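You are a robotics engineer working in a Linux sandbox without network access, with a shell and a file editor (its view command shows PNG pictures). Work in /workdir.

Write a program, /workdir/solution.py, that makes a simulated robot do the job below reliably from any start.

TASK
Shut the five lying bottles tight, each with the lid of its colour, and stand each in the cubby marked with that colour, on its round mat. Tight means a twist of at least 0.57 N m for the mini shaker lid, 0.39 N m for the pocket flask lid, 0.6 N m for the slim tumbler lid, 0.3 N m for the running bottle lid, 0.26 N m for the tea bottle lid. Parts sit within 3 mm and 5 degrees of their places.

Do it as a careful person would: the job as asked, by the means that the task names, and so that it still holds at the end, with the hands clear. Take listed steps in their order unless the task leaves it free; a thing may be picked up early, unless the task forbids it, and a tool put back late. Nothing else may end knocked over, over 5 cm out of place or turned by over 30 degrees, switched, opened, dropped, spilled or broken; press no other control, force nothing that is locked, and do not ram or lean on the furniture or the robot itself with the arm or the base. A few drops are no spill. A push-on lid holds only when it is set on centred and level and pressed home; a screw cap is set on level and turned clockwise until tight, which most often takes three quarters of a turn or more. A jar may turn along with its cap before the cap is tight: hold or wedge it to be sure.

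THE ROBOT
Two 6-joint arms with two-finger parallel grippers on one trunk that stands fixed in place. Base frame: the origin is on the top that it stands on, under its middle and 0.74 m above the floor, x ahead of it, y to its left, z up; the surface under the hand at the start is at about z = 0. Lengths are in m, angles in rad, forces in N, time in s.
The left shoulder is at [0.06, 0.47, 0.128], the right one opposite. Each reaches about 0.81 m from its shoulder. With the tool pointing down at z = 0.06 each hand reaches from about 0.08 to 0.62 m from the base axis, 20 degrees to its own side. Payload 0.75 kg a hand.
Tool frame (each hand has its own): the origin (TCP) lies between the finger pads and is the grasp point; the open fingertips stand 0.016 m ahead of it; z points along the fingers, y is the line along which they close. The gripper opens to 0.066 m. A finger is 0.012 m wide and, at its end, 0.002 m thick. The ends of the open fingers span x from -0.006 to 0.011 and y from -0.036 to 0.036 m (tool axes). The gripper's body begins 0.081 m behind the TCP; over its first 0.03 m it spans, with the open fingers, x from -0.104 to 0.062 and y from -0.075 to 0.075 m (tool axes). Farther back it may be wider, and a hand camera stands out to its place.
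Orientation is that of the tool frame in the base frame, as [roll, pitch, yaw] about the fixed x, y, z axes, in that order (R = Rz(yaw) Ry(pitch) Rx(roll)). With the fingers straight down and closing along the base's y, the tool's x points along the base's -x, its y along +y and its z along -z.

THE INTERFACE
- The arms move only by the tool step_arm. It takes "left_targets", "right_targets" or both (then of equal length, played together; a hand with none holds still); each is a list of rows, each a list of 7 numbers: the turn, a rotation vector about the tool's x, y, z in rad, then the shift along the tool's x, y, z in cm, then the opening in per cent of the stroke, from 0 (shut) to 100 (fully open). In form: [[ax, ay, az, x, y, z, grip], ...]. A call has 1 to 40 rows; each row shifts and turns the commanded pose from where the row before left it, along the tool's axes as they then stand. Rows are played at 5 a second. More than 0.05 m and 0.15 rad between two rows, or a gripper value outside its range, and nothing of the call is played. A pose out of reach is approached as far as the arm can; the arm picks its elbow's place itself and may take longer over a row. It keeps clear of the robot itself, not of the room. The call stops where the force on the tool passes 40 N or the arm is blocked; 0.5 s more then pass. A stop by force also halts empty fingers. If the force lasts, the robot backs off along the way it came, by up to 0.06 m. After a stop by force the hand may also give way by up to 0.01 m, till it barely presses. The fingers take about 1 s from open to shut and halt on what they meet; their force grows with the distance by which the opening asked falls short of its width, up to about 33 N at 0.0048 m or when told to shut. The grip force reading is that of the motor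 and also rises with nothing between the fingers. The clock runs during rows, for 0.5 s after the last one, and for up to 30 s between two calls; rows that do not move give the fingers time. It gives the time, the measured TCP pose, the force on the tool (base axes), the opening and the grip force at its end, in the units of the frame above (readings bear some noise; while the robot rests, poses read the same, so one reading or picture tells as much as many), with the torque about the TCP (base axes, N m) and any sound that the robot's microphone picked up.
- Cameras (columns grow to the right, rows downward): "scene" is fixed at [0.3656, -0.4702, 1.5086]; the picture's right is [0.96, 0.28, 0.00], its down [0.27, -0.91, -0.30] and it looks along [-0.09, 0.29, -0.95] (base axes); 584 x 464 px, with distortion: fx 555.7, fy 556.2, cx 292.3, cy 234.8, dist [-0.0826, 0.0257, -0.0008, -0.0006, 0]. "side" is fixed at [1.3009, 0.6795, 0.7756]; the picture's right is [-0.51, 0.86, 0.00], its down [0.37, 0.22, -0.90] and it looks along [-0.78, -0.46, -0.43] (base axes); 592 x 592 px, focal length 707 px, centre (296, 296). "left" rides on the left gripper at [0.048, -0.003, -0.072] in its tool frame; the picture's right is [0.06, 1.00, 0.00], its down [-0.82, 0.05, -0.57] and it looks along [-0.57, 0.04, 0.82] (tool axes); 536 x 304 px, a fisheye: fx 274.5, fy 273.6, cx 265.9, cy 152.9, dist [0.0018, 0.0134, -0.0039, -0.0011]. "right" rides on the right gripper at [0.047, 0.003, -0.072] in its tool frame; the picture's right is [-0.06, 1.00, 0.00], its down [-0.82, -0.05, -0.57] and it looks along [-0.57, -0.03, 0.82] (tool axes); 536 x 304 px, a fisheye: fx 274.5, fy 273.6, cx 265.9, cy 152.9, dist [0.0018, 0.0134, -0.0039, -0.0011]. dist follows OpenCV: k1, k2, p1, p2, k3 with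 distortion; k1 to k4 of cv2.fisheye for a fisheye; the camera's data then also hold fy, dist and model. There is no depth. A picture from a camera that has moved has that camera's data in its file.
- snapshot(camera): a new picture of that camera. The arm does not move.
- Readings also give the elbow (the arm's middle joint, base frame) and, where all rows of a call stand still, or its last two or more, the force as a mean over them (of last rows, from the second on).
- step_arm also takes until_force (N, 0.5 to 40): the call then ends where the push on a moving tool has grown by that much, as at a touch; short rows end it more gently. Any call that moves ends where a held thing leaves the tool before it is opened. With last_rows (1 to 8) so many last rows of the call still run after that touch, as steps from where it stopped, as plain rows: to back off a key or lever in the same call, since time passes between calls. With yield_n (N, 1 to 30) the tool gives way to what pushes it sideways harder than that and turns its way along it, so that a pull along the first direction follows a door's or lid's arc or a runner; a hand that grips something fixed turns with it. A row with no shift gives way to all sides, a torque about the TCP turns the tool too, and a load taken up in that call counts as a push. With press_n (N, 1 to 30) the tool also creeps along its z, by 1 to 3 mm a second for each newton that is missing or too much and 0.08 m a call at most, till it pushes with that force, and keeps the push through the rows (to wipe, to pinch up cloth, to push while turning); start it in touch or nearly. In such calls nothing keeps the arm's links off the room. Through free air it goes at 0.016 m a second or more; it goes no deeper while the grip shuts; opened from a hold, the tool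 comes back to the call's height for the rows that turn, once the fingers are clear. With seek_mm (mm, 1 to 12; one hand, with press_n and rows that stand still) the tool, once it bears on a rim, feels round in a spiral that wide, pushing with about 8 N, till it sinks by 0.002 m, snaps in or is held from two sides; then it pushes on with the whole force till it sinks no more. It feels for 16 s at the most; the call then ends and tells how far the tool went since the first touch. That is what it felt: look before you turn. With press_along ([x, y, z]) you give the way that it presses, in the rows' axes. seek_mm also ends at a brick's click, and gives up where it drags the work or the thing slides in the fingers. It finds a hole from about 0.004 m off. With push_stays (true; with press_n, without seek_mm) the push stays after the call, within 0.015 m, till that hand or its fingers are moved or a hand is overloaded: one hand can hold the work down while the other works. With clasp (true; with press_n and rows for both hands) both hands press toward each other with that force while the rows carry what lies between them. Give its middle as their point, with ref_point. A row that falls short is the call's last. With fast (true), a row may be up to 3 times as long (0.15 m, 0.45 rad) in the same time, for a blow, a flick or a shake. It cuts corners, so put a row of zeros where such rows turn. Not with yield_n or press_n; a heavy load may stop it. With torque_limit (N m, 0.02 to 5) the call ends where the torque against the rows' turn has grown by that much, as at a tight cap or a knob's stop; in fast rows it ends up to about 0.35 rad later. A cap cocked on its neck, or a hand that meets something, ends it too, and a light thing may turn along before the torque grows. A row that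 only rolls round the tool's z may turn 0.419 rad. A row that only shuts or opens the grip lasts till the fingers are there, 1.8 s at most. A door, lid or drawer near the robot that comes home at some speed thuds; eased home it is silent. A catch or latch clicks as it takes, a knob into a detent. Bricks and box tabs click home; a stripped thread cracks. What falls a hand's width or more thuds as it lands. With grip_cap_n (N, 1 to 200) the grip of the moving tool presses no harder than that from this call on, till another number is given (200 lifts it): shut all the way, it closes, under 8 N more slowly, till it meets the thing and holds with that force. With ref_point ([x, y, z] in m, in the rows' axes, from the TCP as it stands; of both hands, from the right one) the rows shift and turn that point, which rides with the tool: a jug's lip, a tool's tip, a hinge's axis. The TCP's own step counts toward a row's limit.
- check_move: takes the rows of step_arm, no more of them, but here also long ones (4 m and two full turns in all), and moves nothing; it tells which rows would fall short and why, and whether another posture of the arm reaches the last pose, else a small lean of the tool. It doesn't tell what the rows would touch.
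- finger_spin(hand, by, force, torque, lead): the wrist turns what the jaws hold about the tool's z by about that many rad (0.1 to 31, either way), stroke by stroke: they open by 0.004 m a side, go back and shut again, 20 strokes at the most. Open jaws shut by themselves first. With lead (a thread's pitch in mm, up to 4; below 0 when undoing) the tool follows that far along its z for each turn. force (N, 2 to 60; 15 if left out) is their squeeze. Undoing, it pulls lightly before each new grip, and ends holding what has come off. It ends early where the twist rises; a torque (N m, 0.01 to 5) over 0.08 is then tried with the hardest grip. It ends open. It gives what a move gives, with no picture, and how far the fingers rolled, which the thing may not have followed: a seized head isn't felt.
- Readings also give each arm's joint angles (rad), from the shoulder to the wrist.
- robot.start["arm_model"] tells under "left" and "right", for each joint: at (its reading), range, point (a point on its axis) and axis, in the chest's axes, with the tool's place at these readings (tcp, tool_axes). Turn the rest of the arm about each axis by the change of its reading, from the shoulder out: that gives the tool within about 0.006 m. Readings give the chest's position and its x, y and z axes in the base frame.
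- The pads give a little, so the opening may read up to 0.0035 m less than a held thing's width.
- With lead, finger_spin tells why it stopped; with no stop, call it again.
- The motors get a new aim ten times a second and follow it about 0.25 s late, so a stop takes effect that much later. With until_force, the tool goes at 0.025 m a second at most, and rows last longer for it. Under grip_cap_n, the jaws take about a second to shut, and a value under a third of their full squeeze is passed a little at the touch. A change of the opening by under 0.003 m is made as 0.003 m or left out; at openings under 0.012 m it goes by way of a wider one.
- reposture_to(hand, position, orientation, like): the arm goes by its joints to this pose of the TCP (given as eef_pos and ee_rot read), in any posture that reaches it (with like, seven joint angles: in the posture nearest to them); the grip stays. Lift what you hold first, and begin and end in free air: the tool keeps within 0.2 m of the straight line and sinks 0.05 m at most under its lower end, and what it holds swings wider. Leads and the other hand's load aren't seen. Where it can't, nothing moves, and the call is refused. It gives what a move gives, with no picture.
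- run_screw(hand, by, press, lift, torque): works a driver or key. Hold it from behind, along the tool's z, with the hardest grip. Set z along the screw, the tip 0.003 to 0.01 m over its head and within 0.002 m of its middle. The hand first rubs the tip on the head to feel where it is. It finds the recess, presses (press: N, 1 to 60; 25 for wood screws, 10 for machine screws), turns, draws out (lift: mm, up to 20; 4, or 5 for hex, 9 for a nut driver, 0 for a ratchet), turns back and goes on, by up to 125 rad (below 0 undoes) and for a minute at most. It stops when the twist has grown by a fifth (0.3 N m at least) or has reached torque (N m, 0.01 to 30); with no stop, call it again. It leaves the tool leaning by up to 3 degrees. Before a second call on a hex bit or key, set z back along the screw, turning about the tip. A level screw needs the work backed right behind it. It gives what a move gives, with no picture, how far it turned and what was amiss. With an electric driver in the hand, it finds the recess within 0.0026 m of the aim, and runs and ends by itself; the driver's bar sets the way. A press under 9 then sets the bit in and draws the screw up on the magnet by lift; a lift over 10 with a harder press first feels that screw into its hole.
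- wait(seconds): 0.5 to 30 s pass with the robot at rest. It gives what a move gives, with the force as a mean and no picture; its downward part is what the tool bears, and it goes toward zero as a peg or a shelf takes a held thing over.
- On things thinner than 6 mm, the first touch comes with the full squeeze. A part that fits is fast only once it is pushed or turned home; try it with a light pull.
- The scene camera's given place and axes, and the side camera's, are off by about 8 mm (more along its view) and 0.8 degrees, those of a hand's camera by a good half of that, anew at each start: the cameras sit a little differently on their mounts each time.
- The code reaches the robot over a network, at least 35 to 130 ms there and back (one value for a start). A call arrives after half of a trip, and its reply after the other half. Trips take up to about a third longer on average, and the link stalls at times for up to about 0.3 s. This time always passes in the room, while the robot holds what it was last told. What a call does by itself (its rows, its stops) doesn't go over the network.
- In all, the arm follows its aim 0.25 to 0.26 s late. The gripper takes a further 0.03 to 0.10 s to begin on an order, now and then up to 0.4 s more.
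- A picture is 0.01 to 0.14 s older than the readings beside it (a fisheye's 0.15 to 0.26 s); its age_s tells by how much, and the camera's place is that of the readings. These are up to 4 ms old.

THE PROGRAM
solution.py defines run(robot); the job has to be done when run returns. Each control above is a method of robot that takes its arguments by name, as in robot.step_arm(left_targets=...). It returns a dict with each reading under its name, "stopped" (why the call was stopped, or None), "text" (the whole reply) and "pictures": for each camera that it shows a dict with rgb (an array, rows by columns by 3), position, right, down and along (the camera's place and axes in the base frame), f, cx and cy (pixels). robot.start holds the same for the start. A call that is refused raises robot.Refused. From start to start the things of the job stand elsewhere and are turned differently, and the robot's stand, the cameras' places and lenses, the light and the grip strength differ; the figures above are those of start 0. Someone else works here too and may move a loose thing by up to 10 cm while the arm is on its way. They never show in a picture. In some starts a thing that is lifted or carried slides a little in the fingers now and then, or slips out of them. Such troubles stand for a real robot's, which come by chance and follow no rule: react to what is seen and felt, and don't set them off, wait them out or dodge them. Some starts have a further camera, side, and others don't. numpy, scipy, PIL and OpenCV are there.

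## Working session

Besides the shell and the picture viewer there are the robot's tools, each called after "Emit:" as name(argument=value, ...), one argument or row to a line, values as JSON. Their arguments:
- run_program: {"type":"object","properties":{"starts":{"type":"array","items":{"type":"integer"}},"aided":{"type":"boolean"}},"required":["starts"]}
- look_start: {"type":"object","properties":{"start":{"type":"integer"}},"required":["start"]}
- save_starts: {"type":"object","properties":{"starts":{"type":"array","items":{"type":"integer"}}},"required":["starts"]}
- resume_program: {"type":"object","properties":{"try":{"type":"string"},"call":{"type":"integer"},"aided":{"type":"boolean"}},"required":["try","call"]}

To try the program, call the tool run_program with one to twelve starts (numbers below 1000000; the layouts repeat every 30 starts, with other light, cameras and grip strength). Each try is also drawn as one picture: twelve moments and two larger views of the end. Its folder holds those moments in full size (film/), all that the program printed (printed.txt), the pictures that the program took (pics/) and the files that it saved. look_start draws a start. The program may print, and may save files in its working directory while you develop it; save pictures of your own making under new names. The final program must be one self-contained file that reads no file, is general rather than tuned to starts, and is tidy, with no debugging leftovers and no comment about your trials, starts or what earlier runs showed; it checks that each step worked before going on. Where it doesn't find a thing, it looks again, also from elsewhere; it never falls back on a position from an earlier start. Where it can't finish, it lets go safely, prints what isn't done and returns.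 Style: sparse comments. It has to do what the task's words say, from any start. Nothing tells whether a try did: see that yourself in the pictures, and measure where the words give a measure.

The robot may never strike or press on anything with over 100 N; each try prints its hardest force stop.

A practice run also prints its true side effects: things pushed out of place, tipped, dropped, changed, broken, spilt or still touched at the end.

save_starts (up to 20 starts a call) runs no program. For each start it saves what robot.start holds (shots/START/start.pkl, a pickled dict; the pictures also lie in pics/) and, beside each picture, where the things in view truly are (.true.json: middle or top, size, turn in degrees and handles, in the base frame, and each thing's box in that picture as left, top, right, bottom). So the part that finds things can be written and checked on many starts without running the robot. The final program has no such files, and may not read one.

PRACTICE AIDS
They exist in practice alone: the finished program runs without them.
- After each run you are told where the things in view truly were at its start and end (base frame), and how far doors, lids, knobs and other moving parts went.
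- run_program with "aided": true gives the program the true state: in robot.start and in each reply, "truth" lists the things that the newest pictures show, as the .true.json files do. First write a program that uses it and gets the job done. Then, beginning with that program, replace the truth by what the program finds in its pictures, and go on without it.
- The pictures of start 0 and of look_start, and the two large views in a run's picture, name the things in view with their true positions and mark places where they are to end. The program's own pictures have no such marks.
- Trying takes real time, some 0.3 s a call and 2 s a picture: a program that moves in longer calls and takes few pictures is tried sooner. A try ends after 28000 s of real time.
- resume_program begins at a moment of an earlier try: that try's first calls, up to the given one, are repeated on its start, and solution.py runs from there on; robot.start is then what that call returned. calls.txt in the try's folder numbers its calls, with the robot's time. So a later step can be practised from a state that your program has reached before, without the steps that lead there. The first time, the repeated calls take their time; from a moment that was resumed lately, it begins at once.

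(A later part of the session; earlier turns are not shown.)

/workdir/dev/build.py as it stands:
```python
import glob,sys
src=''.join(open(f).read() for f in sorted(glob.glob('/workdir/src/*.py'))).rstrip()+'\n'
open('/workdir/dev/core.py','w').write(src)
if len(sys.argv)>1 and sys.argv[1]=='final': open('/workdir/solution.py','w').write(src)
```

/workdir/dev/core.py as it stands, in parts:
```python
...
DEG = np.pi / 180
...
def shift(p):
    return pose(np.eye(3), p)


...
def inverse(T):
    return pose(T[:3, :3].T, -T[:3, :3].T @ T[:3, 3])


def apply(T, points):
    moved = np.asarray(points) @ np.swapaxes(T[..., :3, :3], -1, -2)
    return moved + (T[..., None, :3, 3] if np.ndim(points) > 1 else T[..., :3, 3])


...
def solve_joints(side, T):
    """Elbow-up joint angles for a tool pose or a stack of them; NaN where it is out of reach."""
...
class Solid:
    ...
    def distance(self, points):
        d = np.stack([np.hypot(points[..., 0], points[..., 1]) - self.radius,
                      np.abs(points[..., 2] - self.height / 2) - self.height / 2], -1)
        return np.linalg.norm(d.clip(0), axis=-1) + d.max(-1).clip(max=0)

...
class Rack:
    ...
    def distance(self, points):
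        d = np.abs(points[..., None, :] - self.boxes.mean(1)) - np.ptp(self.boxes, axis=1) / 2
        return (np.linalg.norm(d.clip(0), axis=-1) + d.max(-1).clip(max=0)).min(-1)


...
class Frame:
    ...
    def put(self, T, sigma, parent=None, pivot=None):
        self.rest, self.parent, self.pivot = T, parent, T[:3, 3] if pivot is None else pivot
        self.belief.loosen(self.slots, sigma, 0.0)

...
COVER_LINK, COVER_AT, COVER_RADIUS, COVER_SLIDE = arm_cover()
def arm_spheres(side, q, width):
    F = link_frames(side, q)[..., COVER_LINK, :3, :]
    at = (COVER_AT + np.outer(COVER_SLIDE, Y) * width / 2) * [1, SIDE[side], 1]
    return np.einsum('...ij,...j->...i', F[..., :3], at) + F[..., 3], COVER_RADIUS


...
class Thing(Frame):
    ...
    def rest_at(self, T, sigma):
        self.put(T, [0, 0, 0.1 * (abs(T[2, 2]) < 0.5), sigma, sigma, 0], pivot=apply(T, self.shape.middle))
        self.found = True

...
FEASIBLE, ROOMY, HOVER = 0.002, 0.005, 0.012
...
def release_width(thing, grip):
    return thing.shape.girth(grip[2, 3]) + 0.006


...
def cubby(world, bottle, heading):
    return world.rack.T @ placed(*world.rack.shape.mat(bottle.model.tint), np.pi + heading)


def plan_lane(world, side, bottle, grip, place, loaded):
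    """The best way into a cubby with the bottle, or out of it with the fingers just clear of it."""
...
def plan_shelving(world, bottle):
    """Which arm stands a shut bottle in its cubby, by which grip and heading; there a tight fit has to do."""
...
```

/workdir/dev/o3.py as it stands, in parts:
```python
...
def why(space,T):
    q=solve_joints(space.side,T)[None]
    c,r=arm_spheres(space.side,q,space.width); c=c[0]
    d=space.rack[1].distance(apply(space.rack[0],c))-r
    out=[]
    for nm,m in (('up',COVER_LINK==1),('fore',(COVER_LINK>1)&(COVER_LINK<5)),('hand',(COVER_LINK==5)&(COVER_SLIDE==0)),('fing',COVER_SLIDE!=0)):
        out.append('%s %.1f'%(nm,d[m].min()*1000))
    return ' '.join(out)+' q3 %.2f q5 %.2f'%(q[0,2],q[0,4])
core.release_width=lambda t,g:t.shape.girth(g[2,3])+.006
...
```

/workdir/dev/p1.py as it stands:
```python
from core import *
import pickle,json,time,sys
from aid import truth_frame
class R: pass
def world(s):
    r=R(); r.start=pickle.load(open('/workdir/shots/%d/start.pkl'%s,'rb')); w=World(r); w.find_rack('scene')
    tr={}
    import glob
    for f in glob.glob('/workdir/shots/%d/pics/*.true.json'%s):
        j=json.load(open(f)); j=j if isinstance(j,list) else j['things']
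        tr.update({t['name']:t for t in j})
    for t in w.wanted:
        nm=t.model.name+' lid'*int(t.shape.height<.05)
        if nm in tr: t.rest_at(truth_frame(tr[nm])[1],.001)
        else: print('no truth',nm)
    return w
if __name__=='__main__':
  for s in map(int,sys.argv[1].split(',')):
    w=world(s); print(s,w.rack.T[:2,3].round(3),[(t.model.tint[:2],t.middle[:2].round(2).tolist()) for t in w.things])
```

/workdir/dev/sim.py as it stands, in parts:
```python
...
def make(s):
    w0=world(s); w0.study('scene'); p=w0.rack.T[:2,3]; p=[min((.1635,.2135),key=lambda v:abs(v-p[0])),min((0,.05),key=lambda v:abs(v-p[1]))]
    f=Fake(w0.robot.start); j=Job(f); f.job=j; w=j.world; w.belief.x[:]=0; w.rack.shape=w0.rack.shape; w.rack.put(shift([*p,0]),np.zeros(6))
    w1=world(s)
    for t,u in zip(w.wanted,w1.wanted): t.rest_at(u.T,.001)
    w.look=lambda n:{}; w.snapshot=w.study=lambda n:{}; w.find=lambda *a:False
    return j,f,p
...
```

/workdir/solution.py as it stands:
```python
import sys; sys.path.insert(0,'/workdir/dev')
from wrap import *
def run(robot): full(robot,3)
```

```bash
cd /workdir && cat src/20_vision.py
```

```text
# ---------------------------------------------------------------- pictures

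# hue and its half range in degrees, least and most chroma, least and most brightness against the table
TINTS = {
    'blue': (241, 25, 0.28, 9, 0.08, 1.1),
    'green': (170, 19, 0.2, 9, 0.06, 9),
    'orange': (52, 16, 0.58, 9, 0.12, 9),
    'pink': (-2, 24, 0.16, 9, 0.08, 9),
    'cream': (78, 24, 0.075, 0.27, 0.36, 9),
    'wood': (61, 22, 0.2, 0.62, 0.05, 0.85),
}


def band(x, low, high, soft):
    return np.clip(np.minimum(x - low, high - x) / soft + 0.5, 0, 1)


def colourfulness(rgb):
    """Hue and chroma as one complex number."""
    log = np.log(np.maximum(rgb, 0) + 0.03)
    return log[..., 0] - log[..., 1] + 1j * ((log[..., 0] + log[..., 1]) / 2 - log[..., 2])


def likeness(rgb, tint, faded=False):
    """How much white-balanced colours look like a tint, from 0 to 1; sheen fades a colour."""
    colour = colourfulness(rgb)
    chroma, bright = np.abs(colour), rgb.max(-1)
    if tint == 'black':
        return band(bright, -1, 0.36, 0.1) * band(chroma * (bright + 0.03), -1, 0.042, 0.02)
    if tint == 'grey':
        return band(bright, 0.5, 9, 0.1) * band(chroma, -1, 0.06, 0.03)
    hue, spread, c0, c1, v0, v1 = TINTS[tint]
    off = (np.angle(colour) / DEG - hue + 180) % 360 - 180
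    c0 = max(c0 / 2, 0.075) if faded else c0
    least = np.maximum(c0, 0.8 - 0.65 * bright) if tint == 'orange' else c0  # wood in the shade comes near it
    return band(off, -spread, spread, 10) * band(chroma, least, c1, min(c0 / 2, 0.15)) * band(bright, v0, v1, v0 / 2)


class View:
    """A picture with its lens; points are given in the camera's frame."""

    def __init__(self, picture, white=None):
        self.rgb, self.f = picture['rgb'], picture['f']
        self.K = np.array([[self.f, 0, picture['cx']], [0, picture.get('fy', self.f), picture['cy']], [0, 0, 1]])
        self.dist = np.array(picture.get('dist', np.zeros(5)), float)
        self.fisheye = picture.get('model') == 'fisheye'
        u, _, v = np.linalg.svd(np.array([picture['right'], picture['down'], picture['along']]).T)
        self.stated = pose(u @ v, picture['position'])
        self.white = self.table_grey() if white is None else white
        self.image = (self.rgb / self.white).astype(np.float32)

    def table_grey(self):
        spots = np.mgrid[0.28:0.46:0.01, -0.5:0.5:0.01, 0:1].reshape(3, -1).T
        px = self.project(apply(inverse(self.stated), spots))
        px = px[self.inside(px)].round().astype(int)
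        colours = self.rgb[px[:, 1], px[:, 0]].astype(float)
        least = colours.min(1)
        return np.median(colours[least > 0.6 * np.percentile(least, 80)], 0)

    def inside(self, px):
        return ((px >= 1) & (px <= np.array(self.rgb.shape[1::-1]) - 2)).all(-1)

    def project(self, points):
        k, xy, z = self.dist, points[..., :2], points[..., 2:]
        if self.fisheye:
            theta = np.arctan2(np.linalg.norm(xy, axis=-1, keepdims=True), z)
            xy = unit(xy) * np.where(theta < 1.5, theta * np.polyval([*k[3::-1], 1], theta ** 2), 9)
        else:
            xy = np.clip(xy / np.maximum(z, 1e-3), -2, 2)
            r2 = (xy ** 2).sum(-1, keepdims=True)
            xy = xy * (np.polyval([k[4], k[1], k[0], 1], r2) + 2 * (xy @ k[[3, 2]])[..., None]) + r2 * k[[3, 2]]
        return xy * np.diag(self.K)[:2] + self.K[:2, 2]

    def rays(self, px):
        lens = cv2.fisheye if self.fisheye else cv2
        xy = lens.undistortPoints(np.asarray(px, float).reshape(-1, 1, 2), self.K, self.dist)[:, 0]
        return unit(np.c_[xy, np.ones(len(xy))])

    def across(self, points, normals, offsets):
        """Colours at pixel offsets along the normals of points, and whether they lie in the picture."""
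        px = self.project(unit(points)[:, None] + np.asarray(offsets)[:, None] / self.f * normals[:, None])
        px = px.astype(np.float32)
        return cv2.remap(self.image, px[..., 0], px[..., 1], cv2.INTER_LINEAR), self.inside(px)

    def edges(self, points, normals, tint, shady, reach, rim=0.0):
        """How many pixels the border of a tint lies outside each point, and how sure that is.
        Black beyond it is taken for a finger in the way, unless the background there is shady.
        Seen at a glancing angle, a rim that many pixels wide may mirror the room and show no tint."""
        offsets = np.arange(-reach - 3 - rim, reach + 3.1, 0.5)
        colours, seen = self.across(points, normals, offsets)
        count = len(offsets) - 12

        def mean(first, last):
            return sum(colours[:, k:k + count] for k in range(first, last)) / (last - first)

        inner, outer = mean(0, 4), mean(9, 13)
        sure = tinted = likeness(inner, tint, tint != 'wood')
        if tint != 'black':
            sure = sure * band(np.abs(colourfulness(outer) / (colourfulness(inner) + 1e-6) - 1), 0.35, np.inf, 0.2)
        if rim > 1:
            behind = maximum_filter1d(tinted, 2 * int(rim) + 1, origin=int(rim), mode='nearest')
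            sure = np.maximum(sure, behind * band(np.abs(np.log((inner + 0.03) / (outer + 0.03))).max(-1), 0.2, 9, 0.1))
        sure = sure * (1 - likeness(outer, tint)) * (seen[:, :count] & seen[:, 12:] & (offsets[6:-6] >= -reach))
        step = inner - outer
        # against the table, shadows blur the step in brightness, so lean on the step in colour
        shade = {'black': 0, 'cream': 0.85}.get(tint, 0.5) * (outer.mean(-1, keepdims=True) > 0.45)
        contrast = step - shade * step.mean(-1, keepdims=True)
        full = np.maximum((step * contrast).sum(-1), 1e-4)
        sharp = ((mean(4, 6) - mean(7, 9)) * contrast).sum(-1) / full
        score = sure * sharp.clip(0, 1) * np.linalg.norm(contrast, axis=-1) ** 0.5
        i = np.arange(len(points))
        j = np.argmax(score * np.exp(-0.7 * (offsets[6:-6] / reach) ** 2), 1)
        near = colours[i[:, None], j[:, None] + np.arange(3, 10)] - outer[i, j, None]
        covered = ((near * contrast[i, j, None]).sum(-1) / full[i, j, None]).clip(-0.15, 1.15)
        sure = sure[i, j] * (sharp[i, j] > 0.3)
        if tint != 'black':
            sure = sure * np.where(shady, 1, 1 - likeness(outer[i, j], 'black'))
        return offsets[j + 6] + (covered.sum(1) - 3.5) / 2, sure


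# ---------------------------------------------------------------- shapes
# outline(eye, f) lists (tint, points, outward normals) of the colour borders seen from eye

def outward(points, tangents, away, eye):
    normals = unit(np.cross(tangents, points - eye))
    return normals * np.sign((normals * away).sum(1))[:, None]


class Solid:
    """A body of revolution about z. Profile rows: radius, height, 1 if coloured up to the next row."""

    def __init__(self, tint, profile):
        self.tint, self.profile = tint, np.array(profile, float)
        self.radius, self.height = self.profile[:, :2].max(0)
        self.middle = Z * self.height / 2
        wide = self.profile[:-1, 2] * np.diff(self.profile[:, 1]) > 0.011
        self.painted = np.array([self.profile[:-1][wide, 1].min(), self.profile[1:][wide, 1].max()])

    def end_for_end(self, T):
        """The pose that has the coloured part in the same place, but the other way round."""
        return T @ shift(Z * (self.painted.sum() + 0.003)) @ turn(1, np.pi)

    def hit(self, eye, rays):
        """For each ray: whether it first meets a coloured face, and how far off it meets any."""
        depth, coloured = np.full(len(rays), np.inf), np.zeros(len(rays))
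        for (r0, h0, colour), (r1, h1, _) in zip(self.profile, self.profile[1:]):
            with np.errstate(all='ignore'):
                if h0 == h1:
                    t = (h0 - eye[2]) / rays[:, 2]
                    r = np.linalg.norm(eye[:2] + t[:, None] * rays[:, :2], axis=1)
                    meets = [(t, (r - r0) * (r - r1) <= 0)]
                else:
                    k = (r1 - r0) / (h1 - h0)
                    r = r0 + k * (eye[2] - h0)
                    a = (rays ** 2) @ [1, 1, -k * k]
                    b = rays @ [eye[0], eye[1], -r * k]
                    root = np.sqrt(b * b - a * (eye[:2] @ eye[:2] - r * r))
                    meets = [(t, np.abs(eye[2] + t * rays[:, 2] - (h0 + h1) / 2) <= abs(h1 - h0) / 2)
                             for t in ((-b - root) / a, (-b + root) / a)]
                for t, on_face in meets:
                    first = on_face & (t > 0) & (t < depth)
                    depth[first], coloured[first] = t[first], colour
        return coloured, depth

    def depth(self, eye, rays):
        near = np.linalg.norm(np.cross(self.middle - eye, rays), axis=1) < np.hypot(self.radius, self.height / 2)
        depth = np.full(len(rays), np.inf)
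        if near.any():
            depth[near] = self.hit(eye, rays[near])[1]
        return depth

    def blends(self, eye, rays, tint):
        """Which rays meet something of this tint, against which no border of that tint would show."""
        return np.isfinite(self.depth(eye, rays)) if tint == self.tint else False

    def girth(self, height):
        return 2 * np.interp(height, self.profile[1:-1, 1], self.profile[1:-1, 0])

    def filling(self):
        """Points well inside the coloured part."""
        low, high = self.painted + [0.004, -0.004]
        h, a = grid(np.linspace(low, high, 2 + int((high - low) / 0.02)), np.arange(8) * np.pi / 4)
        r = 0.375 * self.girth(h)
        return np.c_[r * np.cos(a), r * np.sin(a), h]

    def outline(self, eye, f):
        step = 5 * np.linalg.norm(eye - self.middle) / f
        points, tangents = [], []
        for (r0, h0, colour), (r1, h1, _) in zip(self.profile, self.profile[1:]):
            if r0 > 0:
                a = np.linspace(0, 2 * np.pi, int(np.clip(2 * np.pi * r0 / step, 24, 90)), endpoint=False) + 0.01
                points.append(np.c_[r0 * np.cos(a), r0 * np.sin(a), h0 + 0 * a])
                tangents.append(np.c_[-np.sin(a), np.cos(a), 0 * a])
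            if h0 == h1 or not colour:
                continue
            graze = (r0 + (r1 - r0) / (h1 - h0) * (eye[2] - h0)) / max(np.hypot(*eye[:2]), 1e-9)
            if abs(graze) < 1:
                count = int(np.clip(abs(h1 - h0) / step, 1, 40))
                for a in np.arctan2(eye[1], eye[0]) + np.array([1, -1]) * np.arccos(graze):
                    radial = np.array([np.cos(a), np.sin(a), 0])
                    run = (r1 - r0) * radial + (h1 - h0) * Z
                    points.append(r0 * radial + h0 * Z + (np.arange(count)[:, None] + 0.5) / count * run)
                    tangents.append(np.tile(run, (count, 1)))
        points = np.vstack(points)
        rays = unit(points - eye)
        normals = unit(np.cross(np.vstack(tangents), rays))
        probes = np.vstack([rays + px / f * normals for px in (-2.5, -0.01, 0.01, 2.5)])
        a, b, c, d = self.hit(eye, probes)[0].reshape(4, -1)
        border = (a == b) & (b != c) & (c == d)
        return [(self.tint, points[border], (normals * (b - c)[:, None])[border])]

    def distance(self, points):
        d = np.stack([np.hypot(points[..., 0], points[..., 1]) - self.radius,
                      np.abs(points[..., 2] - self.height / 2) - self.height / 2], -1)
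        return np.linalg.norm(d.clip(0), axis=-1) + d.max(-1).clip(max=0)

    def spheres(self):
        r = min(self.radius, self.height / 2)
        core = [(0, 0, h, r) for h in np.linspace(r, self.height - r, int(self.height / r))]
        rims = [((self.radius - 0.005) * np.cos(a), (self.radius - 0.005) * np.sin(a), h, 0.005)
                for a in np.arange(8) * np.pi / 4 for h in (0.005, self.height - 0.005)]
        return np.array(core + rims)


class Fingers:
    """The straight edges of the two fingers in the tool's frame."""
    CORNERS = np.array([[8.7, 0.2, 17.3], [-1.1, -0.2, 16.3], [-25.7, 6.7, -50], [18.7, 24.6, -35]]) / 1000
    middle = np.zeros(3)

    def __init__(self, width):
        self.width = width

    def outline(self, eye, f):
        found = []
        for mirror in (1, -1):
            P = (self.CORNERS + Y * self.width / 2) * [1, mirror, 1]
            for i, j, count in ((0, 1, 8), (1, 2, 20), (0, 3, 20)):
                points = np.linspace(P[i], P[j], count + 5)[2:-3]
                found.append((points, outward(points, P[j] - P[i], points - P.mean(0), eye)))
        return [('black', *map(np.vstack, zip(*found)))]


class Balls:
    """Spheres round an arm, as something that hides things."""
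    T, tint = np.eye(4), 'black'

    def __init__(self, centres, radii):
        self.centres, self.radii, self.shape = centres, radii, self

    def depth(self, eye, rays):
        along = rays @ (self.centres - eye).T
        beyond = ((self.centres - eye) ** 2).sum(1) - self.radii ** 2
        with np.errstate(invalid='ignore'):
            t = along - np.sqrt(along ** 2 - beyond)
        return np.where(t > 0.02, t, np.inf).min(1)

    def blends(self, eye, rays, tint):
        return False


class Rack:
    """The row of cubbies; its origin is on the table under the middle mat, x out of the openings."""
    PITCH, MAT, FLOOR, TOP, BOARD = 0.128, 0.038, 0.012, 0.2335, 0.012
    BACK, FRONT, LIP, HALF = -0.0565, 0.0353, 0.048, 0.326
    TAG_HALF, TAG_DEPTH = 0.035, 0.0327
    middle, tint = np.zeros(3), 'wood'

    def __init__(self, order):
        self.order = order
        walls = [((self.BACK, y - self.BOARD / 2, 0), (self.FRONT, y + self.BOARD / 2, self.TOP))
                 for y in (np.arange(6) - 2.5) * self.PITCH]
        self.boxes = np.array(walls + [
            ((self.BACK, -self.HALF, 0), (self.LIP, self.HALF, self.FLOOR)),
            ((self.BACK, -self.HALF, self.TOP - self.BOARD), (self.FRONT, self.HALF, self.TOP)),
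            ((self.BACK, -self.HALF, 0), (self.BACK + self.BOARD, self.HALF, self.TOP))])

    def mat(self, tint):
        return np.array([0, (self.order.index(tint) - 2) * self.PITCH, self.FLOOR])

    def floor(self, points):
        x, y = points[..., 0], points[..., 1]
        return self.FLOOR * ((self.BACK < x) & (x < self.LIP) & (np.abs(y) < self.HALF))

    def depth(self, eye, rays):
        with np.errstate(all='ignore'):
            t = (self.boxes - eye) / rays[:, None, None]
        enter, leave = t.min(2).max(-1), t.max(2).min(-1)
        return np.where((enter < leave) & (enter > 0), enter, np.inf).min(1)

    def blends(self, eye, rays, tint):
        if tint not in self.order:
            return False
        mat = self.mat(tint)
        floor = eye + rays * (mat[2] - eye[2]) / np.minimum(rays[:, 2:], -1e-6)
        return np.linalg.norm(floor - mat, axis=1) < self.MAT + 0.004

    def outline(self, eye, f):
        found = []
        a = np.arange(40) * np.pi / 20
        ring = np.c_[np.cos(a), np.sin(a), 0 * a]
        k = np.linspace(-0.8, 0.8, 6)
        tag = np.r_[np.c_[0 * k - 1, k, 0 * k], np.c_[k, 0 * k + 1, 0 * k], np.c_[k, 0 * k - 1, 0 * k]]
        for tint in self.order:
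            points = self.mat(tint) + self.MAT * ring
            free = np.all([self.depth(eye, unit(p - eye)) > np.linalg.norm(p - eye, axis=1) - 0.003
                           for p in (points, points + 0.005 * ring)], 0)
            found.append((tint, points[free], outward(points, np.cross(Z, ring), ring, eye)[free]))
            if eye[2] > self.TOP + 0.05:
                centre = [self.FRONT - self.TAG_DEPTH / 2, self.mat(tint)[1], self.TOP]
                points, away = centre + tag * [self.TAG_DEPTH / 2, self.TAG_HALF, 0], np.trunc(tag)
                found.append((tint, points, outward(points, np.cross(Z, away), away, eye)))
        lines = [((x, -self.HALF, z), (x, self.HALF, z), 40) for x, z in (
            (self.LIP, 0), (self.LIP, self.FLOOR), (self.BACK, 0), (self.BACK, self.TOP), (self.FRONT, self.TOP))]
        for y in (-self.HALF, self.HALF):
            lines += [((self.BACK, y, z), (self.FRONT, y, z), 8) for z in (0, self.TOP)]
            lines += [((x, y, 0), (x, y, self.TOP), 8) for x in (self.BACK, self.FRONT)]
        points = np.vstack([np.linspace(p, q, n + 2)[1:-1] for p, q, n in lines])
        rays = unit(points - eye)
        normals = unit(np.cross(np.vstack([np.tile(np.subtract(q, p), (n, 1)) for p, q, n in lines]), rays))
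        b, c = (np.isfinite(self.depth(eye, rays + px / f * normals)) for px in (-0.4, 0.4))
        return found + [('wood', points[b != c], (normals * (1.0 * b - c)[:, None])[b != c])]

    def distance(self, points):
        d = np.abs(points[..., None, :] - self.boxes.mean(1)) - np.ptp(self.boxes, axis=1) / 2
        return (np.linalg.norm(d.clip(0), axis=-1) + d.max(-1).clip(max=0)).min(-1)


class Model:
    """Sizes of one bottle and its lid, given in mm, and the twist that shuts it."""
    NECK, FOOT, BEVEL = 0.0206, 0.0078, 0.001
    lead, travel = 0.004 / (2 * np.pi), 0.006  # how far the lid sinks in a radian, and in all

    def __init__(self, name, tint, twist, steel, bottle, lid):
        self.name, self.tint, self.twist, self.steel = name, tint, twist, steel
        r, neck, length, slope = np.array(bottle) / 1000
        lid_r, self.skirt, boss_r, boss_h, cover = np.array(lid) / 1000
        self.neck, self.seat = neck, length - cover
        bare = 0 if steel else 1
        foot = [(0, 0, 0), (r, 0, 0), (r, self.FOOT, 1)] if steel else [(0, 0, 1), (r, 0, 1)]
        body = foot + [(r, length - self.NECK - slope, 1), (neck, length - self.NECK, bare)]
        boss = [(boss_r, self.skirt, bare), (boss_r, self.skirt + boss_h, bare)] if boss_r else []
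        lid = [(lid_r, 0, 1), (lid_r, self.skirt - self.BEVEL, 1), (lid_r - self.BEVEL, self.skirt, 1),
               *boss, (0, self.skirt + boss_h, 1)]
        self.bottle = Solid(tint, body + [(neck, length, bare), (0, length, bare)])
        self.lid = Solid(tint, [(0, 0, 1)] + lid)
        self.shut = Solid(tint, body + [(neck, self.seat, 1)] + [(a, h + self.seat, c) for a, h, c in lid])


# bottle: radius, neck radius, length, shoulder height
# lid: radius, height, radius and height of the boss on its top, depth of the neck in it when shut
MODELS = {m.tint: m for m in (
    Model('mini shaker', 'pink', 0.57, False, (27.7, 23.2, 145, 2), (28.3, 23.3, 0, 0, 16)),
    Model('pocket flask', 'blue', 0.39, True, (23.9, 19.3, 158.3, 3.3), (23.8, 31.6, 12.55, 0.8, 16.5)),
    Model('slim tumbler', 'cream', 0.6, True, (27.45, 23.3, 135.5, 3.4), (27.75, 25.5, 0, 0, 16.4)),
    Model('running bottle', 'green', 0.3, False, (26.4, 17.2, 158, 13.7), (21.6, 25.7, 7.5, 9, 16.1)),
    Model('tea bottle', 'orange', 0.26, True, (25.9, 20.75, 150.1, 3.5), (25.4, 27.8, 14.25, 0.6, 16.7)))}
```

```bash
cd /workdir && export OMP_NUM_THREADS=1 && python3 dev/build.py && cd dev && time python3 o3.py 2>&1 | tail -32; cd ..; for s in 3 5 7 9 10; do echo "== $s"; grep -E "roll.*torque_limit': 0\.[2-9]|STEP shut" runs/021_start$s/debug.txt | cut -c1-110; done
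```

```text
0.2135 0 bl 0.006 0.3 1.4 0.1 r 0.25 17.5 -7.5 up 113.4 fore 64.9 hand 17.2 fing 1.4 q3 1.86 q5 2.05
0.2135 0 bl 0.01 -0.2 1.4 0.7 r 0.25 17.5 -9.0 up 114.1 fore 66.9 hand 20.8 fing -0.0 q3 1.86 q5 2.05
0.2135 0 gr 0.006 4.5 5.9 6.4 r 0.25 12.5 -6.0 up 67.7 fore 44.9 hand 23.4 fing 4.5 q3 1.49 q5 2.06
0.2135 0 gr 0.01 4.4 7.6 6.9 r 0.25 15.0 -6.0 up 69.7 fore 49.4 hand 24.3 fing 4.5 q3 1.47 q5 2.05
0.2135 0 or 0.006 0.9 -5.3 -5.5 l 0.4 20.0 6.0 up 3.3 fore 4.1 hand 14.1 fing 0.9 q3 0.83 q5 2.02
0.2135 0 or 0.01 0.7 -4.9 -6.0 r 0.25 22.5 -6.0 up 4.4 fore 7.6 hand 14.6 fing 0.7 q3 0.81 q5 2.02
0.2135 0 pi 0.006 1.7 4.7 6.1 l 0.25 20.0 0.0 up 64.3 fore 45.1 hand 14.4 fing 1.7 q3 1.42 q5 2.05
0.2135 0 pi 0.01 1.7 5.6 7.5 l 0.25 20.0 0.0 up 63.4 fore 46.1 hand 18.2 fing 1.7 q3 1.41 q5 2.06
0.2135 0 cr 0.006 2.2 4.1 6.6 l 0.25 22.5 0.0 up 107.8 fore 60.6 hand 11.0 fing 2.2 q3 1.83 q5 2.01
0.2135 0 cr 0.01 2.3 6.6 8.7 l 0.4 20.0 0.0 up 104.2 fore 60.8 hand 18.3 fing 2.3 q3 1.81 q5 2.05
0.2135 0.05 bl 0.006 1.5 3.3 2.0 r 0.25 15.0 -6.0 up 132.3 fore 60.7 hand 20.4 fing 2.2 q3 1.73 q5 2.06
0.2135 0.05 bl 0.01 1.3 3.8 3.5 r 0.25 15.0 -7.5 up 134.0 fore 63.4 hand 24.1 fing 1.4 q3 1.73 q5 2.06
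0.2135 0.05 gr 0.006 4.7 6.0 5.8 r 0.25 12.5 -4.5 up 54.3 fore 33.2 hand 23.6 fing 5.6 q3 1.26 q5 2.07
0.2135 0.05 gr 0.01 4.8 8.4 5.8 r 0.25 15.0 -4.5 up 56.7 fore 37.4 hand 24.5 fing 5.5 q3 1.24 q5 2.07
0.2135 0.05 or 0.006 2.7 0.5 0.6 l 0.4 20.0 3.0 up 5.3 fore 29.8 hand 14.3 fing 2.7 q3 1.09 q5 2.04
0.2135 0.05 or 0.01 1.9 1.9 3.1 l 0.4 20.0 4.5 up 6.1 fore 32.0 hand 18.0 fing 1.9 q3 1.11 q5 2.03
0.2135 0.05 pi 0.006 1.7 2.6 5.4 l 0.25 25.0 0.0 up 51.8 fore 61.3 hand 7.5 fing 1.7 q3 1.61 q5 2.00
0.2135 0.05 pi 0.01 1.7 6.2 7.9 l 0.25 20.0 0.0 up 43.8 fore 56.1 hand 18.2 fing 1.7 q3 1.59 q5 2.05
0.2135 0.05 cr 0.006 2.2 5.2 6.9 l 0.25 20.0 0.0 up 73.6 fore 59.4 hand 15.4 fing 2.2 q3 1.93 q5 2.04
0.2135 0.05 cr 0.01 2.2 5.9 8.2 l 0.25 22.5 0.0 up 76.8 fore 64.8 hand 14.7 fing 2.2 q3 1.92 q5 2.04
0.1635 0.05 bl 0.006 6.3 10.5 8.2 r 0.25 12.5 0.0 up 136.5 fore 70.5 hand 23.8 fing 6.3 q3 1.85 q5 2.05
0.1635 0.05 bl 0.01 6.6 12.4 8.7 r 0.25 12.5 0.0 up 136.1 fore 72.8 hand 27.7 fing 7.5 q3 1.84 q5 2.06
0.1635 0.05 gr 0.006 8.8 13.0 11.7 r 0.25 10.0 0.0 up 65.8 fore 45.6 hand 26.7 fing 8.8 q3 1.38 q5 2.05
0.1635 0.05 gr 0.01 10.2 14.8 12.3 r 0.25 10.0 0.0 up 64.2 fore 46.0 hand 30.7 fing 10.2 q3 1.37 q5 2.06
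0.1635 0.05 or 0.006 1.8 2.0 4.8 l 0.4 20.0 4.5 up 3.5 fore 52.8 hand 14.2 fing 1.8 q3 1.33 q5 1.91
0.1635 0.05 or 0.01 1.9 3.3 4.4 l 0.4 20.0 4.5 up 3.1 fore 54.4 hand 18.0 fing 1.9 q3 1.31 q5 1.92
0.1635 0.05 pi 0.006 3.0 7.4 9.4 l 0.25 7.5 0.0 up 27.0 fore 57.0 hand 31.6 fing 3.1 q3 1.78 q5 2.06
0.1635 0.05 pi 0.01 4.5 8.9 11.2 l 0.25 10.0 0.0 up 28.6 fore 60.8 hand 31.7 fing 4.5 q3 1.76 q5 2.05
0.1635 0.05 cr 0.006 2.9 7.8 9.8 l 0.25 10.0 0.0 up 52.9 fore 68.1 hand 31.3 fing 2.9 q3 2.11 q5 2.04
0.1635 0.05 cr 0.01 5.0 9.3 11.2 l 0.25 10.0 0.0 up 52.5 fore 69.9 hand 34.6 fing 5.0 q3 2.09 q5 2.05
== 3
18 STEP shut gr l 51.4 
105   roll 0.11 of 0.30 {'torque_limit': 0.375} STOP tw 0.01 hw 50.8 turned 9.2 
151 STEP shut bl l 299.0 
226   roll 0.28 of 0.30 {'torque_limit': 0.48750000000000004}  tw 0.43 hw 43.4 turned 9.1 
231   roll 0.11 of 0.30 {'torque_limit': 0.4368000000000001} STOP tw -0.11 hw 43.4 turned 9.1 
272 STEP shut or r 520.5 
355   roll 0.07 of 0.30 {'torque_limit': 0.325} STOP tw -0.00 hw 49.0 turned 9.2 
397 STEP shut cr r 734.1 
467   roll 0.28 of 0.30 {'torque_limit': 0.75}  tw 0.49 hw 50.5 turned 9.1 
472   roll 0.04 of 0.30 {'torque_limit': 0.672} STOP tw -0.07 hw 50.2 turned 9.1 
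527 STEP shut pi r 952.0 
608   roll 0.15 of 0.30 {'torque_limit': 0.7124999999999999} STOP tw 0.04 hw 52.4 turned 9.1 
== 5
18 STEP shut bl l 49.9 
89   roll 0.27 of 0.30 {'torque_limit': 0.48750000000000004}  tw 0.54 hw 43.7 turned 9.1 
95   roll 0.12 of 0.30 {'torque_limit': 0.4368000000000001} STOP tw -0.18 hw 43.3 turned 9.1 
132 STEP shut gr l 261.4 
211   roll 0.18 of 0.30 {'torque_limit': 0.375} STOP tw 0.07 hw 50.9 turned 9.2 
254 STEP shut pi r 481.7 
336   roll 0.17 of 0.30 {'torque_limit': 0.7124999999999999} STOP tw -0.00 hw 52.4 turned 9.1 
377 STEP shut or r 714.8 
446   roll 0.11 of 0.30 {'torque_limit': 0.325} STOP tw -0.10 hw 49.0 turned 9.1 
500 STEP shut cr r 918.7 
571   roll 0.27 of 0.30 {'torque_limit': 0.75}  tw 0.71 hw 50.5 turned 9.1 
576   roll 0.15 of 0.30 {'torque_limit': 0.672} STOP tw -0.47 hw 50.5 turned 9.1 
== 7
18 STEP shut bl l 48.8 
87   roll 0.28 of 0.30 {'torque_limit': 0.48750000000000004}  tw 0.67 hw 44.0 turned 9.1 
93   roll 0.02 of 0.30 {'torque_limit': 0.4368000000000001} STOP tw -0.24 hw 44.0 turned 9.1 
140 STEP shut gr l 276.5 
208   roll 0.15 of 0.30 {'torque_limit': 0.375} STOP tw -0.08 hw 50.3 turned 9.2 
269 STEP shut cr r 513.5 
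341   roll 0.25 of 0.30 {'torque_limit': 0.75}  tw 0.92 hw 51.4 turned 9.0 
348   roll 0.22 of 0.30 {'torque_limit': 0.672} STOP tw -0.09 hw 50.3 turned 9.0 
409 STEP shut or r 758.8 
493   roll 0.05 of 0.30 {'torque_limit': 0.325} STOP tw -0.09 hw 48.5 turned 9.2 
533 STEP shut pi r 965.5 
605   roll 0.27 of 0.30 {'torque_limit': 0.7124999999999999} STOP tw -0.24 hw 52.9 turned 9.0 
== 9
18 STEP shut pi r 48.3 
90   roll 0.17 of 0.30 {'torque_limit': 0.7124999999999999} STOP tw -0.15 hw 52.5 turned 9.0 
154 STEP shut or r 261.1 
233   roll 0.10 of 0.30 {'torque_limit': 0.325} STOP tw -0.02 hw 49.0 turned 9.2 
314 STEP shut cr r 516.4 
381   roll 0.28 of 0.30 {'torque_limit': 0.75}  tw 0.59 hw 50.4 turned 9.1 
387   roll 0.08 of 0.30 {'torque_limit': 0.672} STOP tw -0.13 hw 50.4 turned 9.1 
476 STEP shut gr l 783.3 
550   roll 0.17 of 0.30 {'torque_limit': 0.375} STOP tw -0.05 hw 50.8 turned 9.4 
622 STEP shut bl l 1029.7 
699   roll 0.23 of 0.30 {'torque_limit': 0.48750000000000004} STOP tw 0.03 hw 45.1 turned 9.4 
== 10
18 STEP shut bl l 48.1 
95   roll 0.25 of 0.30 {'torque_limit': 0.48750000000000004} STOP tw -0.31 hw 43.9 turned 9.1 
136 STEP shut pi r 256.6 
205   roll 0.23 of 0.30 {'torque_limit': 0.7124999999999999} STOP tw 0.06 hw 52.7 turned 9.0 
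286 STEP shut or r 503.4 
348   roll 0.07 of 0.30 {'torque_limit': 0.325} STOP tw 0.03 hw 48.6 turned 9.2 
406 STEP shut gr l 698.4 
479   roll 0.12 of 0.30 {'torque_limit': 0.375} STOP tw -0.21 hw 50.7 turned 9.2 
519 STEP shut cr r 894.9 
590   roll 0.27 of 0.30 {'torque_limit': 0.75}  tw 0.47 hw 50.3 turned 9.1 
597   roll 0.11 of 0.30 {'torque_limit': 0.672} STOP tw -0.15 hw 50.3 turned 9.1 
real	0m11.094s
user	0m10.993s
sys	0m0.096s
```

```bash
cd /workdir/dev && export OMP_NUM_THREADS=1 && cat > o4.py <<'EOF'
from sim import *
import core,sys
j,f,p=make(1); w=j.world
for t in w.wanted: t.found=False
def why(space,T):
    q=solve_joints(space.side,T)[None]
    c,r=arm_spheres(space.side,q,space.width); c=c[0]
    d=space.rack[1].distance(apply(space.rack[0],c))-r
    out=[]
    for nm,m in (('up',COVER_LINK==1),('fore',(COVER_LINK>1)&(COVER_LINK<5)),('hand',(COVER_LINK==5)&(COVER_SLIDE==0)),('fing',COVER_SLIDE!=0)):
        out.append('%s %.1f'%(nm,d[m].min()*1000))
    return ' '.join(out)+' q3 %.2f q5 %.2f'%(q[0,2],q[0,4])
for x0,y0 in ((.2135,0),(.2135,.05),(.1635,0),(.1635,.05)):
  w.rack.put(shift([x0,y0,0]),np.zeros(6))
  for tint in w.rack.shape.order:
    b=w.bottles[tint]; b.shape=b.model.shut
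    b.rest_at(cubby(w,b,0),.001); t0=time.time()
    sc,plan=plan_shelving(w,b); b.found=False
    if not plan: print(x0,y0,tint,'none'); continue
    _,side,grip,h=plan; pl=cubby(w,b,h)
    space=w.space(side,[b],core.release_width(b,grip),(inverse(grip),b.shape))
    l0,l1=plan_lane(w,side,b,grip,pl,False),plan_lane(w,side,b,grip,shift(Z*HOVER)@pl,True)
    print(x0,y0,tint[:2],'sc %.1f'%(sc*1000-5),side[0],'pitch %.1f h %.1f z %.0f'%(-np.arcsin(grip[2,2])/DEG,h/DEG,1000*(grip[2,3]-b.model.seat)),'lanes %.1f %.1f'%(l0[0]*1000,l1[0]*1000),(l0[1]/[DEG,DEG,.001]).round(),(l1[1]/[DEG,DEG,.001]).round(),why(space,pl@grip),'%.1fs'%(time.time()-t0))
EOF
python3 o4.py; cat > o5.py <<'EOF'
from sim import *
import collections
c=collections.defaultdict(list)
for s in range(30):
    j,f,p=make(s); c[tuple(p)].append(s)
print(dict(c))
EOF
python3 o5.py
```

```text
0.2135 0 bl sc -0.5 r pitch 17.5 h -7.5 z 10 lanes 1.4 0.1 [-20.   0.  12.] [-20.   0.  12.] up 113.4 fore 64.9 hand 17.2 fing 1.4 q3 1.86 q5 2.05 0.1s
0.2135 0 gr sc 3.7 r pitch 12.5 h -6.0 z 8 lanes 5.9 6.4 [-20.   0.  12.] [-20.   0.  12.] up 67.7 fore 44.9 hand 23.4 fing 4.5 q3 1.49 q5 2.06 0.1s
0.2135 0 or sc -1.7 l pitch 17.5 h 7.5 z 9 lanes -1.7 -0.1 [20. 16. 30.] [20. 16. 30.] up 4.5 fore 2.4 hand 17.1 fing -0.2 q3 0.88 q5 2.00 0.3s
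0.2135 0 pi sc 1.7 l pitch 22.5 h 0.0 z 16 lanes 3.6 5.5 [20.  0. 30.] [20.  0. 12.] up 69.1 fore 52.5 hand 11.0 fing 1.7 q3 1.42 q5 2.04 0.1s
0.2135 0 cr sc 2.2 l pitch 22.5 h 0.0 z 16 lanes 4.1 6.6 [20.  0. 12.] [20.  0. 12.] up 108.7 fore 62.2 hand 11.0 fing 2.2 q3 1.82 q5 2.02 0.1s
0.2135 0.05 bl sc 0.7 r pitch 15.0 h -6.0 z 9 lanes 3.3 2.0 [-20.   8.  12.] [-20.   0.  12.] up 132.3 fore 60.7 hand 20.4 fing 2.2 q3 1.73 q5 2.06 0.1s
0.2135 0.05 gr sc 3.9 r pitch 12.5 h -4.5 z 8 lanes 6.0 5.8 [-20.   0.  12.] [-20.   0.  12.] up 54.3 fore 33.2 hand 23.6 fing 5.6 q3 1.26 q5 2.07 0.1s
0.2135 0.05 or sc 0.0 l pitch 20.0 h 3.0 z 9 lanes 0.0 0.6 [20. 16. 30.] [20. 16. 12.] up 4.6 fore 27.9 hand 14.3 fing 2.7 q3 1.10 q5 2.04 0.2s
0.2135 0.05 pi sc 1.7 l pitch 25.0 h 0.0 z 16 lanes 2.6 5.4 [20.  0. 30.] [20.  0. 12.] up 52.6 fore 63.0 hand 7.7 fing 1.7 q3 1.60 q5 2.01 0.1s
0.2135 0.05 cr sc 2.2 l pitch 22.5 h 0.0 z 16 lanes 4.1 6.3 [20.  0. 12.] [20.  8. 12.] up 78.3 fore 64.5 hand 11.0 fing 2.2 q3 1.93 q5 2.04 0.1s
0.1635 0 bl sc 4.5 r pitch 12.5 h 0.0 z 9 lanes 10.2 6.4 [-20.   8.  12.] [-20.   8.  12.] up 99.5 fore 72.2 hand 23.8 fing 6.3 q3 1.98 q5 2.06 0.1s
0.1635 0 gr sc 8.2 r pitch 10.0 h 0.0 z 7 lanes 13.0 11.3 [-20.   0.  12.] [-20.   0.  12.] up 63.4 fore 56.6 hand 26.7 fing 8.8 q3 1.59 q5 2.05 0.1s
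0.1635 0 or sc 4.6 l pitch 20.0 h 0.0 z 13 lanes 5.1 5.8 [20. 16. 30.] [20. 16. 12.] up 9.4 fore 21.8 hand 14.4 fing 4.6 q3 0.94 q5 2.01 0.2s
0.1635 0 pi sc 2.4 l pitch 10.0 h 0.0 z 10 lanes 7.4 9.7 [20.  0. 30.] [20.  0. 12.] up 61.1 fore 53.4 hand 27.3 fing 2.4 q3 1.60 q5 2.04 0.1s
0.1635 0 cr sc 2.9 l pitch 10.0 h 0.0 z 11 lanes 7.8 10.0 [20.  0. 12.] [20.  8. 12.] up 93.5 fore 65.7 hand 29.8 fing 2.9 q3 2.00 q5 2.04 0.1s
0.1635 0.05 bl sc 5.7 r pitch 12.5 h 0.0 z 9 lanes 10.5 8.2 [-20.   0.  30.] [-20.   0.  12.] up 136.5 fore 70.5 hand 23.8 fing 6.3 q3 1.85 q5 2.05 0.1s
0.1635 0.05 gr sc 8.2 r pitch 10.0 h 0.0 z 7 lanes 13.0 11.7 [-20.   0.  12.] [-20.   0.  12.] up 65.8 fore 45.6 hand 26.7 fing 8.8 q3 1.38 q5 2.05 0.2s
0.1635 0.05 or sc 1.6 l pitch 20.0 h 4.5 z 13 lanes 2.0 4.8 [20.  8. 30.] [20. 16. 12.] up 3.5 fore 52.8 hand 14.2 fing 1.8 q3 1.33 q5 1.91 0.2s
0.1635 0.05 pi sc 2.4 l pitch 10.0 h 0.0 z 10 lanes 7.4 9.5 [20.  0. 12.] [20.  8. 12.] up 29.6 fore 60.4 hand 27.3 fing 2.4 q3 1.77 q5 2.04 0.1s
0.1635 0.05 cr sc 2.7 l pitch 10.0 h 0.0 z 11 lanes 7.8 9.0 [20.  0. 12.] [ 0. 16. 12.] up 53.7 fore 68.5 hand 29.8 fing 2.9 q3 2.10 q5 2.05 0.1s
{(0.2135, 0.05): [0, 4, 9, 11, 17, 21, 26, 27], (0.2135, 0): [1, 2, 3, 5, 8, 10, 12, 13, 16, 18, 19, 23, 24, 25, 28, 29], (0.1635, 0): [6, 7, 14, 15, 20, 22]}
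```

```bash
cd /workdir && for s in 3 5 7 8 9 10; do echo "== $s"; grep -E "^[0-9]+ +off|STEP shelve|Setback|event" runs/021_start$s/debug.txt | awk '{ $1=""; printf "%s;", $0 } END {print ""}' | sed -e 's/STEP shelve/\n/g' -e 's/off ..S //g' -e 's/  */ /g' -e 's/held/h/g'| cut -c1-420; done
```

```text
== 3
 
 grS r 236.5; h [2. 0.7]; h [-0.9 -0.4]; [-1.5 -0.2]; [-1.5 -0.2]; [-1.2 -0.3]; 
 blS r 462.8; h [ 0.3 -0.1]; [ 1.1 -0. ]; [ 1.1 -0. ]; [ 1.1 -0.1]; 
 orS r 677.6; h [-0.8 -0. ]; [-0.6 -0.2]; [-0.6 -0.2]; [-0.7 -0.5]; 
 crS l 881.4; h [0.4 0.6]; [1.7 0.9]; [1.7 0.9]; h [-0.3 -1.1]; [ 0.7 -0.5]; [ 0.7 -0.5]; [ 1. -0.3]; 
 piS l 1108.2; h [ 0. -0.4]; [-1.2 0.4]; [-1.2 0.4]; [-0.2 0.5];
== 5
 
 blS r 208.6; h [0.2 0.2]; [ 0.9 -0. ]; [ 0.9 -0. ]; [1.1 0. ]; event None stopped in row 2 (right hand): it sank and bears again, or is h from two sides; the commanded pose is now the measured one; 
 grS r 421.6; h [-1.4 -0.4]; h [1.2 0.4]; [1.3 0.2]; [1.3 0.2]; [1.1 0. ]; 
 piS l 661.4; h [1. 0.1]; [0.7 0.8]; [0.7 0.8]; [0.7 0.7]; 
 orS r 848.5; h [-1. -1.3]; h [1.1 2.1]; h [-0.2 1.2]; [-0. 1.4]; [-0. 1.4]; [-0.1 0.9]; 
 crS l 1076.3; h [0. 0.8]; [1.6 0.6]; [1.6 0.6]; h [-0.7 0. ]; [ 1.6 -0.1]; [ 1.6 -0.1]; [1.9 0.1];
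== 7
 
 blS r 211.2; h [1.6 1.6]; h [-0.1 0.7]; [0.1 0.2]; [0.1 0.2]; [ 0.2 -0. ]; 
 grS r 434.4; h [1.4 0.9]; h [-2. -0.1]; h [1.7 0.6]; h [ 1. -0.2]; [ 0.8 -0.2]; [ 0.8 -0.2]; [ 1.5 -0.4]; 
 crS l 681.2; h [-1.4 -1. ]; h [ 2.7 -0.2]; h [0.4 0.4]; [1.9 0.5]; [1.9 0.5]; h [-1.4 -0.3]; [-0.4 0. ]; [-0.4 0. ]; [-0.3 0.3]; 
 orS r 910.8; h [0.4 0.6]; [ 0.9 -0.1]; [ 0.9 -0.1]; [ 0.9 -0.6]; 
 piS l 1114.3; h [-0.9 -0.9]; [-1.6 0.2]; [-1.6 0.2]; h [ 1.3 -1.6]; h [0.6 0.7]; [-0.4 3.1]; [-0.4 3.1]; h [ 1.6 -3.4]; h [ 1.2 -1.1]; [-1.2 -1.1]; [-1.2 -1.1]; [-0.8 -1. ];
== 8
 
 orS r 189.0; h [-0.2 2. ]; h [-1. -1.7]; h [-1. 1.3]; h [ 3.4 -0.4]; [ 2.8 -0.4]; [ 2.8 -0.4]; event None stopped in row 3 (right hand): the arm was blocked (hand on something outside); the commanded pose is now the measured one; Setback: the right arm was stopped: stopped in row 3 (right hand): the arm was blocked (hand on something outside); the commanded pose is now the measured one; 
 orS r 319.3; [ 2.8 -0.3]; h [-3. 1.]; h [ 2.5 -0. ]; h [-2.7 0.5]; h [ 1.2 -0.5]; [ 1.7 -1.1]; [ 1.7 -1.1]; event None stopped in row 4 (right hand): the force on the tool passed its limit at 40 N (the readings are from after the stop); the commanded pose is now the measured one; Setback: the right arm was stopped: stopped in row 4 (right hand): the force on the tool passed its limit at 40 N (the readings are from a
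 orS r 427.1; [ 1.9 -1.3]; event None stopped in row 4 (right hand): the force on the tool passed its limit at 40 N (the readings are from after the stop); the commanded pose is now the measured one; Setback: the right arm was stopped: stopped in row 4 (right hand): the force on the tool passed its limit at 40 N (the readings are from after the stop); the commanded pose is now the measured one;
== 9
 
 piS l 184.3; h [ 1.8 -1.9]; h [-0.5 0.1]; [-1.1 1.3]; [-1.1 1.3]; h [ 2.9 -2.9]; h [0.2 0.3]; [-0.1 0.8]; [-0.1 0.8]; [0.5 0.7]; 
 orS l 422.1; h [-2.2 1.1]; h [ 2.6 -4.6]; h [-0.8 1.6]; h [0.9 1.5]; [-0.5 1.9]; [-0.5 1.9]; h [-1.7 -2.4]; h [ 2. -2.1]; h [ 0.5 -1.8]; [-0.1 -0.9]; [-0.1 -0.9]; [ 0.1 -0.7]; event None stopped in row 2 (left hand): it sank and bears again, or is h from two sides; the commanded pose is now the measured one; 
 crS l 655.9; h [-0.5 0.9]; [1.9 1.5]; [1.9 1.5]; h [-0.5 -0.5]; [1.9 0.2]; [1.9 0.2]; h [-2. -0.9]; [ 0.3 -0.2]; [ 0.3 -0.2]; [0.5 0. ]; event None stopped in row 2 (right hand): it sank and bears again, or is h from two sides; the commanded pose is now the measured one; 
 grS r 932.5; h [1. 2.4]; h [ 0.1 -1.4]; h [0.5 0.8]; [1.2 0.3]; [1.2 0.3]; [1. 0.2]; 
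 blS r 1171.8; h [0.3 0. ]; [ 1.3 -0. ]; [ 1.3 -0. ]; [ 1.2 -0. ];
== 10
 
 blS r 200.5; h [-0.7 -0.1]; [ 0.1 -0.3]; [ 0.1 -0.3]; [ 0.3 -0.1]; 
 piS l 402.9; h [-2.4 -0.1]; h [ 2.5 -1.6]; h [0. 1.2]; [-1.5 1.7]; [-1.5 1.7]; h [ 0.8 -2. ]; [ 1.4 -1.9]; [ 1.4 -1.9]; h [ 0.9 -0.5]; [ 1.7 -0. ]; [ 1.7 -0. ]; [2.4 0.2]; 
 orS l 628.2; h [ 0.8 -2.1]; h [1.1 1.5]; h [-3.5 -0.2]; h [-1.3 0.9]; [-1.1 1.2]; [-1.1 1.2]; [-1.1 1.4]; 
 grS r 842.7; h [ 0.3 -0.1]; [ 1.1 -0.4]; [ 1.1 -0.4]; [ 1.3 -0.7]; 
 crS l 1044.1; h [-1.5 -0.5]; h [0.9 1. ]; h [ 2.2 -0.9]; h [-0.3 0.1]; [3.4 1.3]; [3.4 1.3]; h [-1.7 -1.1]; [ 0.5 -0.8]; [ 0.5 -0.8]; Setback: the slim tumbler is not where it should be; Setback: nothing more is in sight and within reach; Setback: nothing more is in sight and within reach;
```

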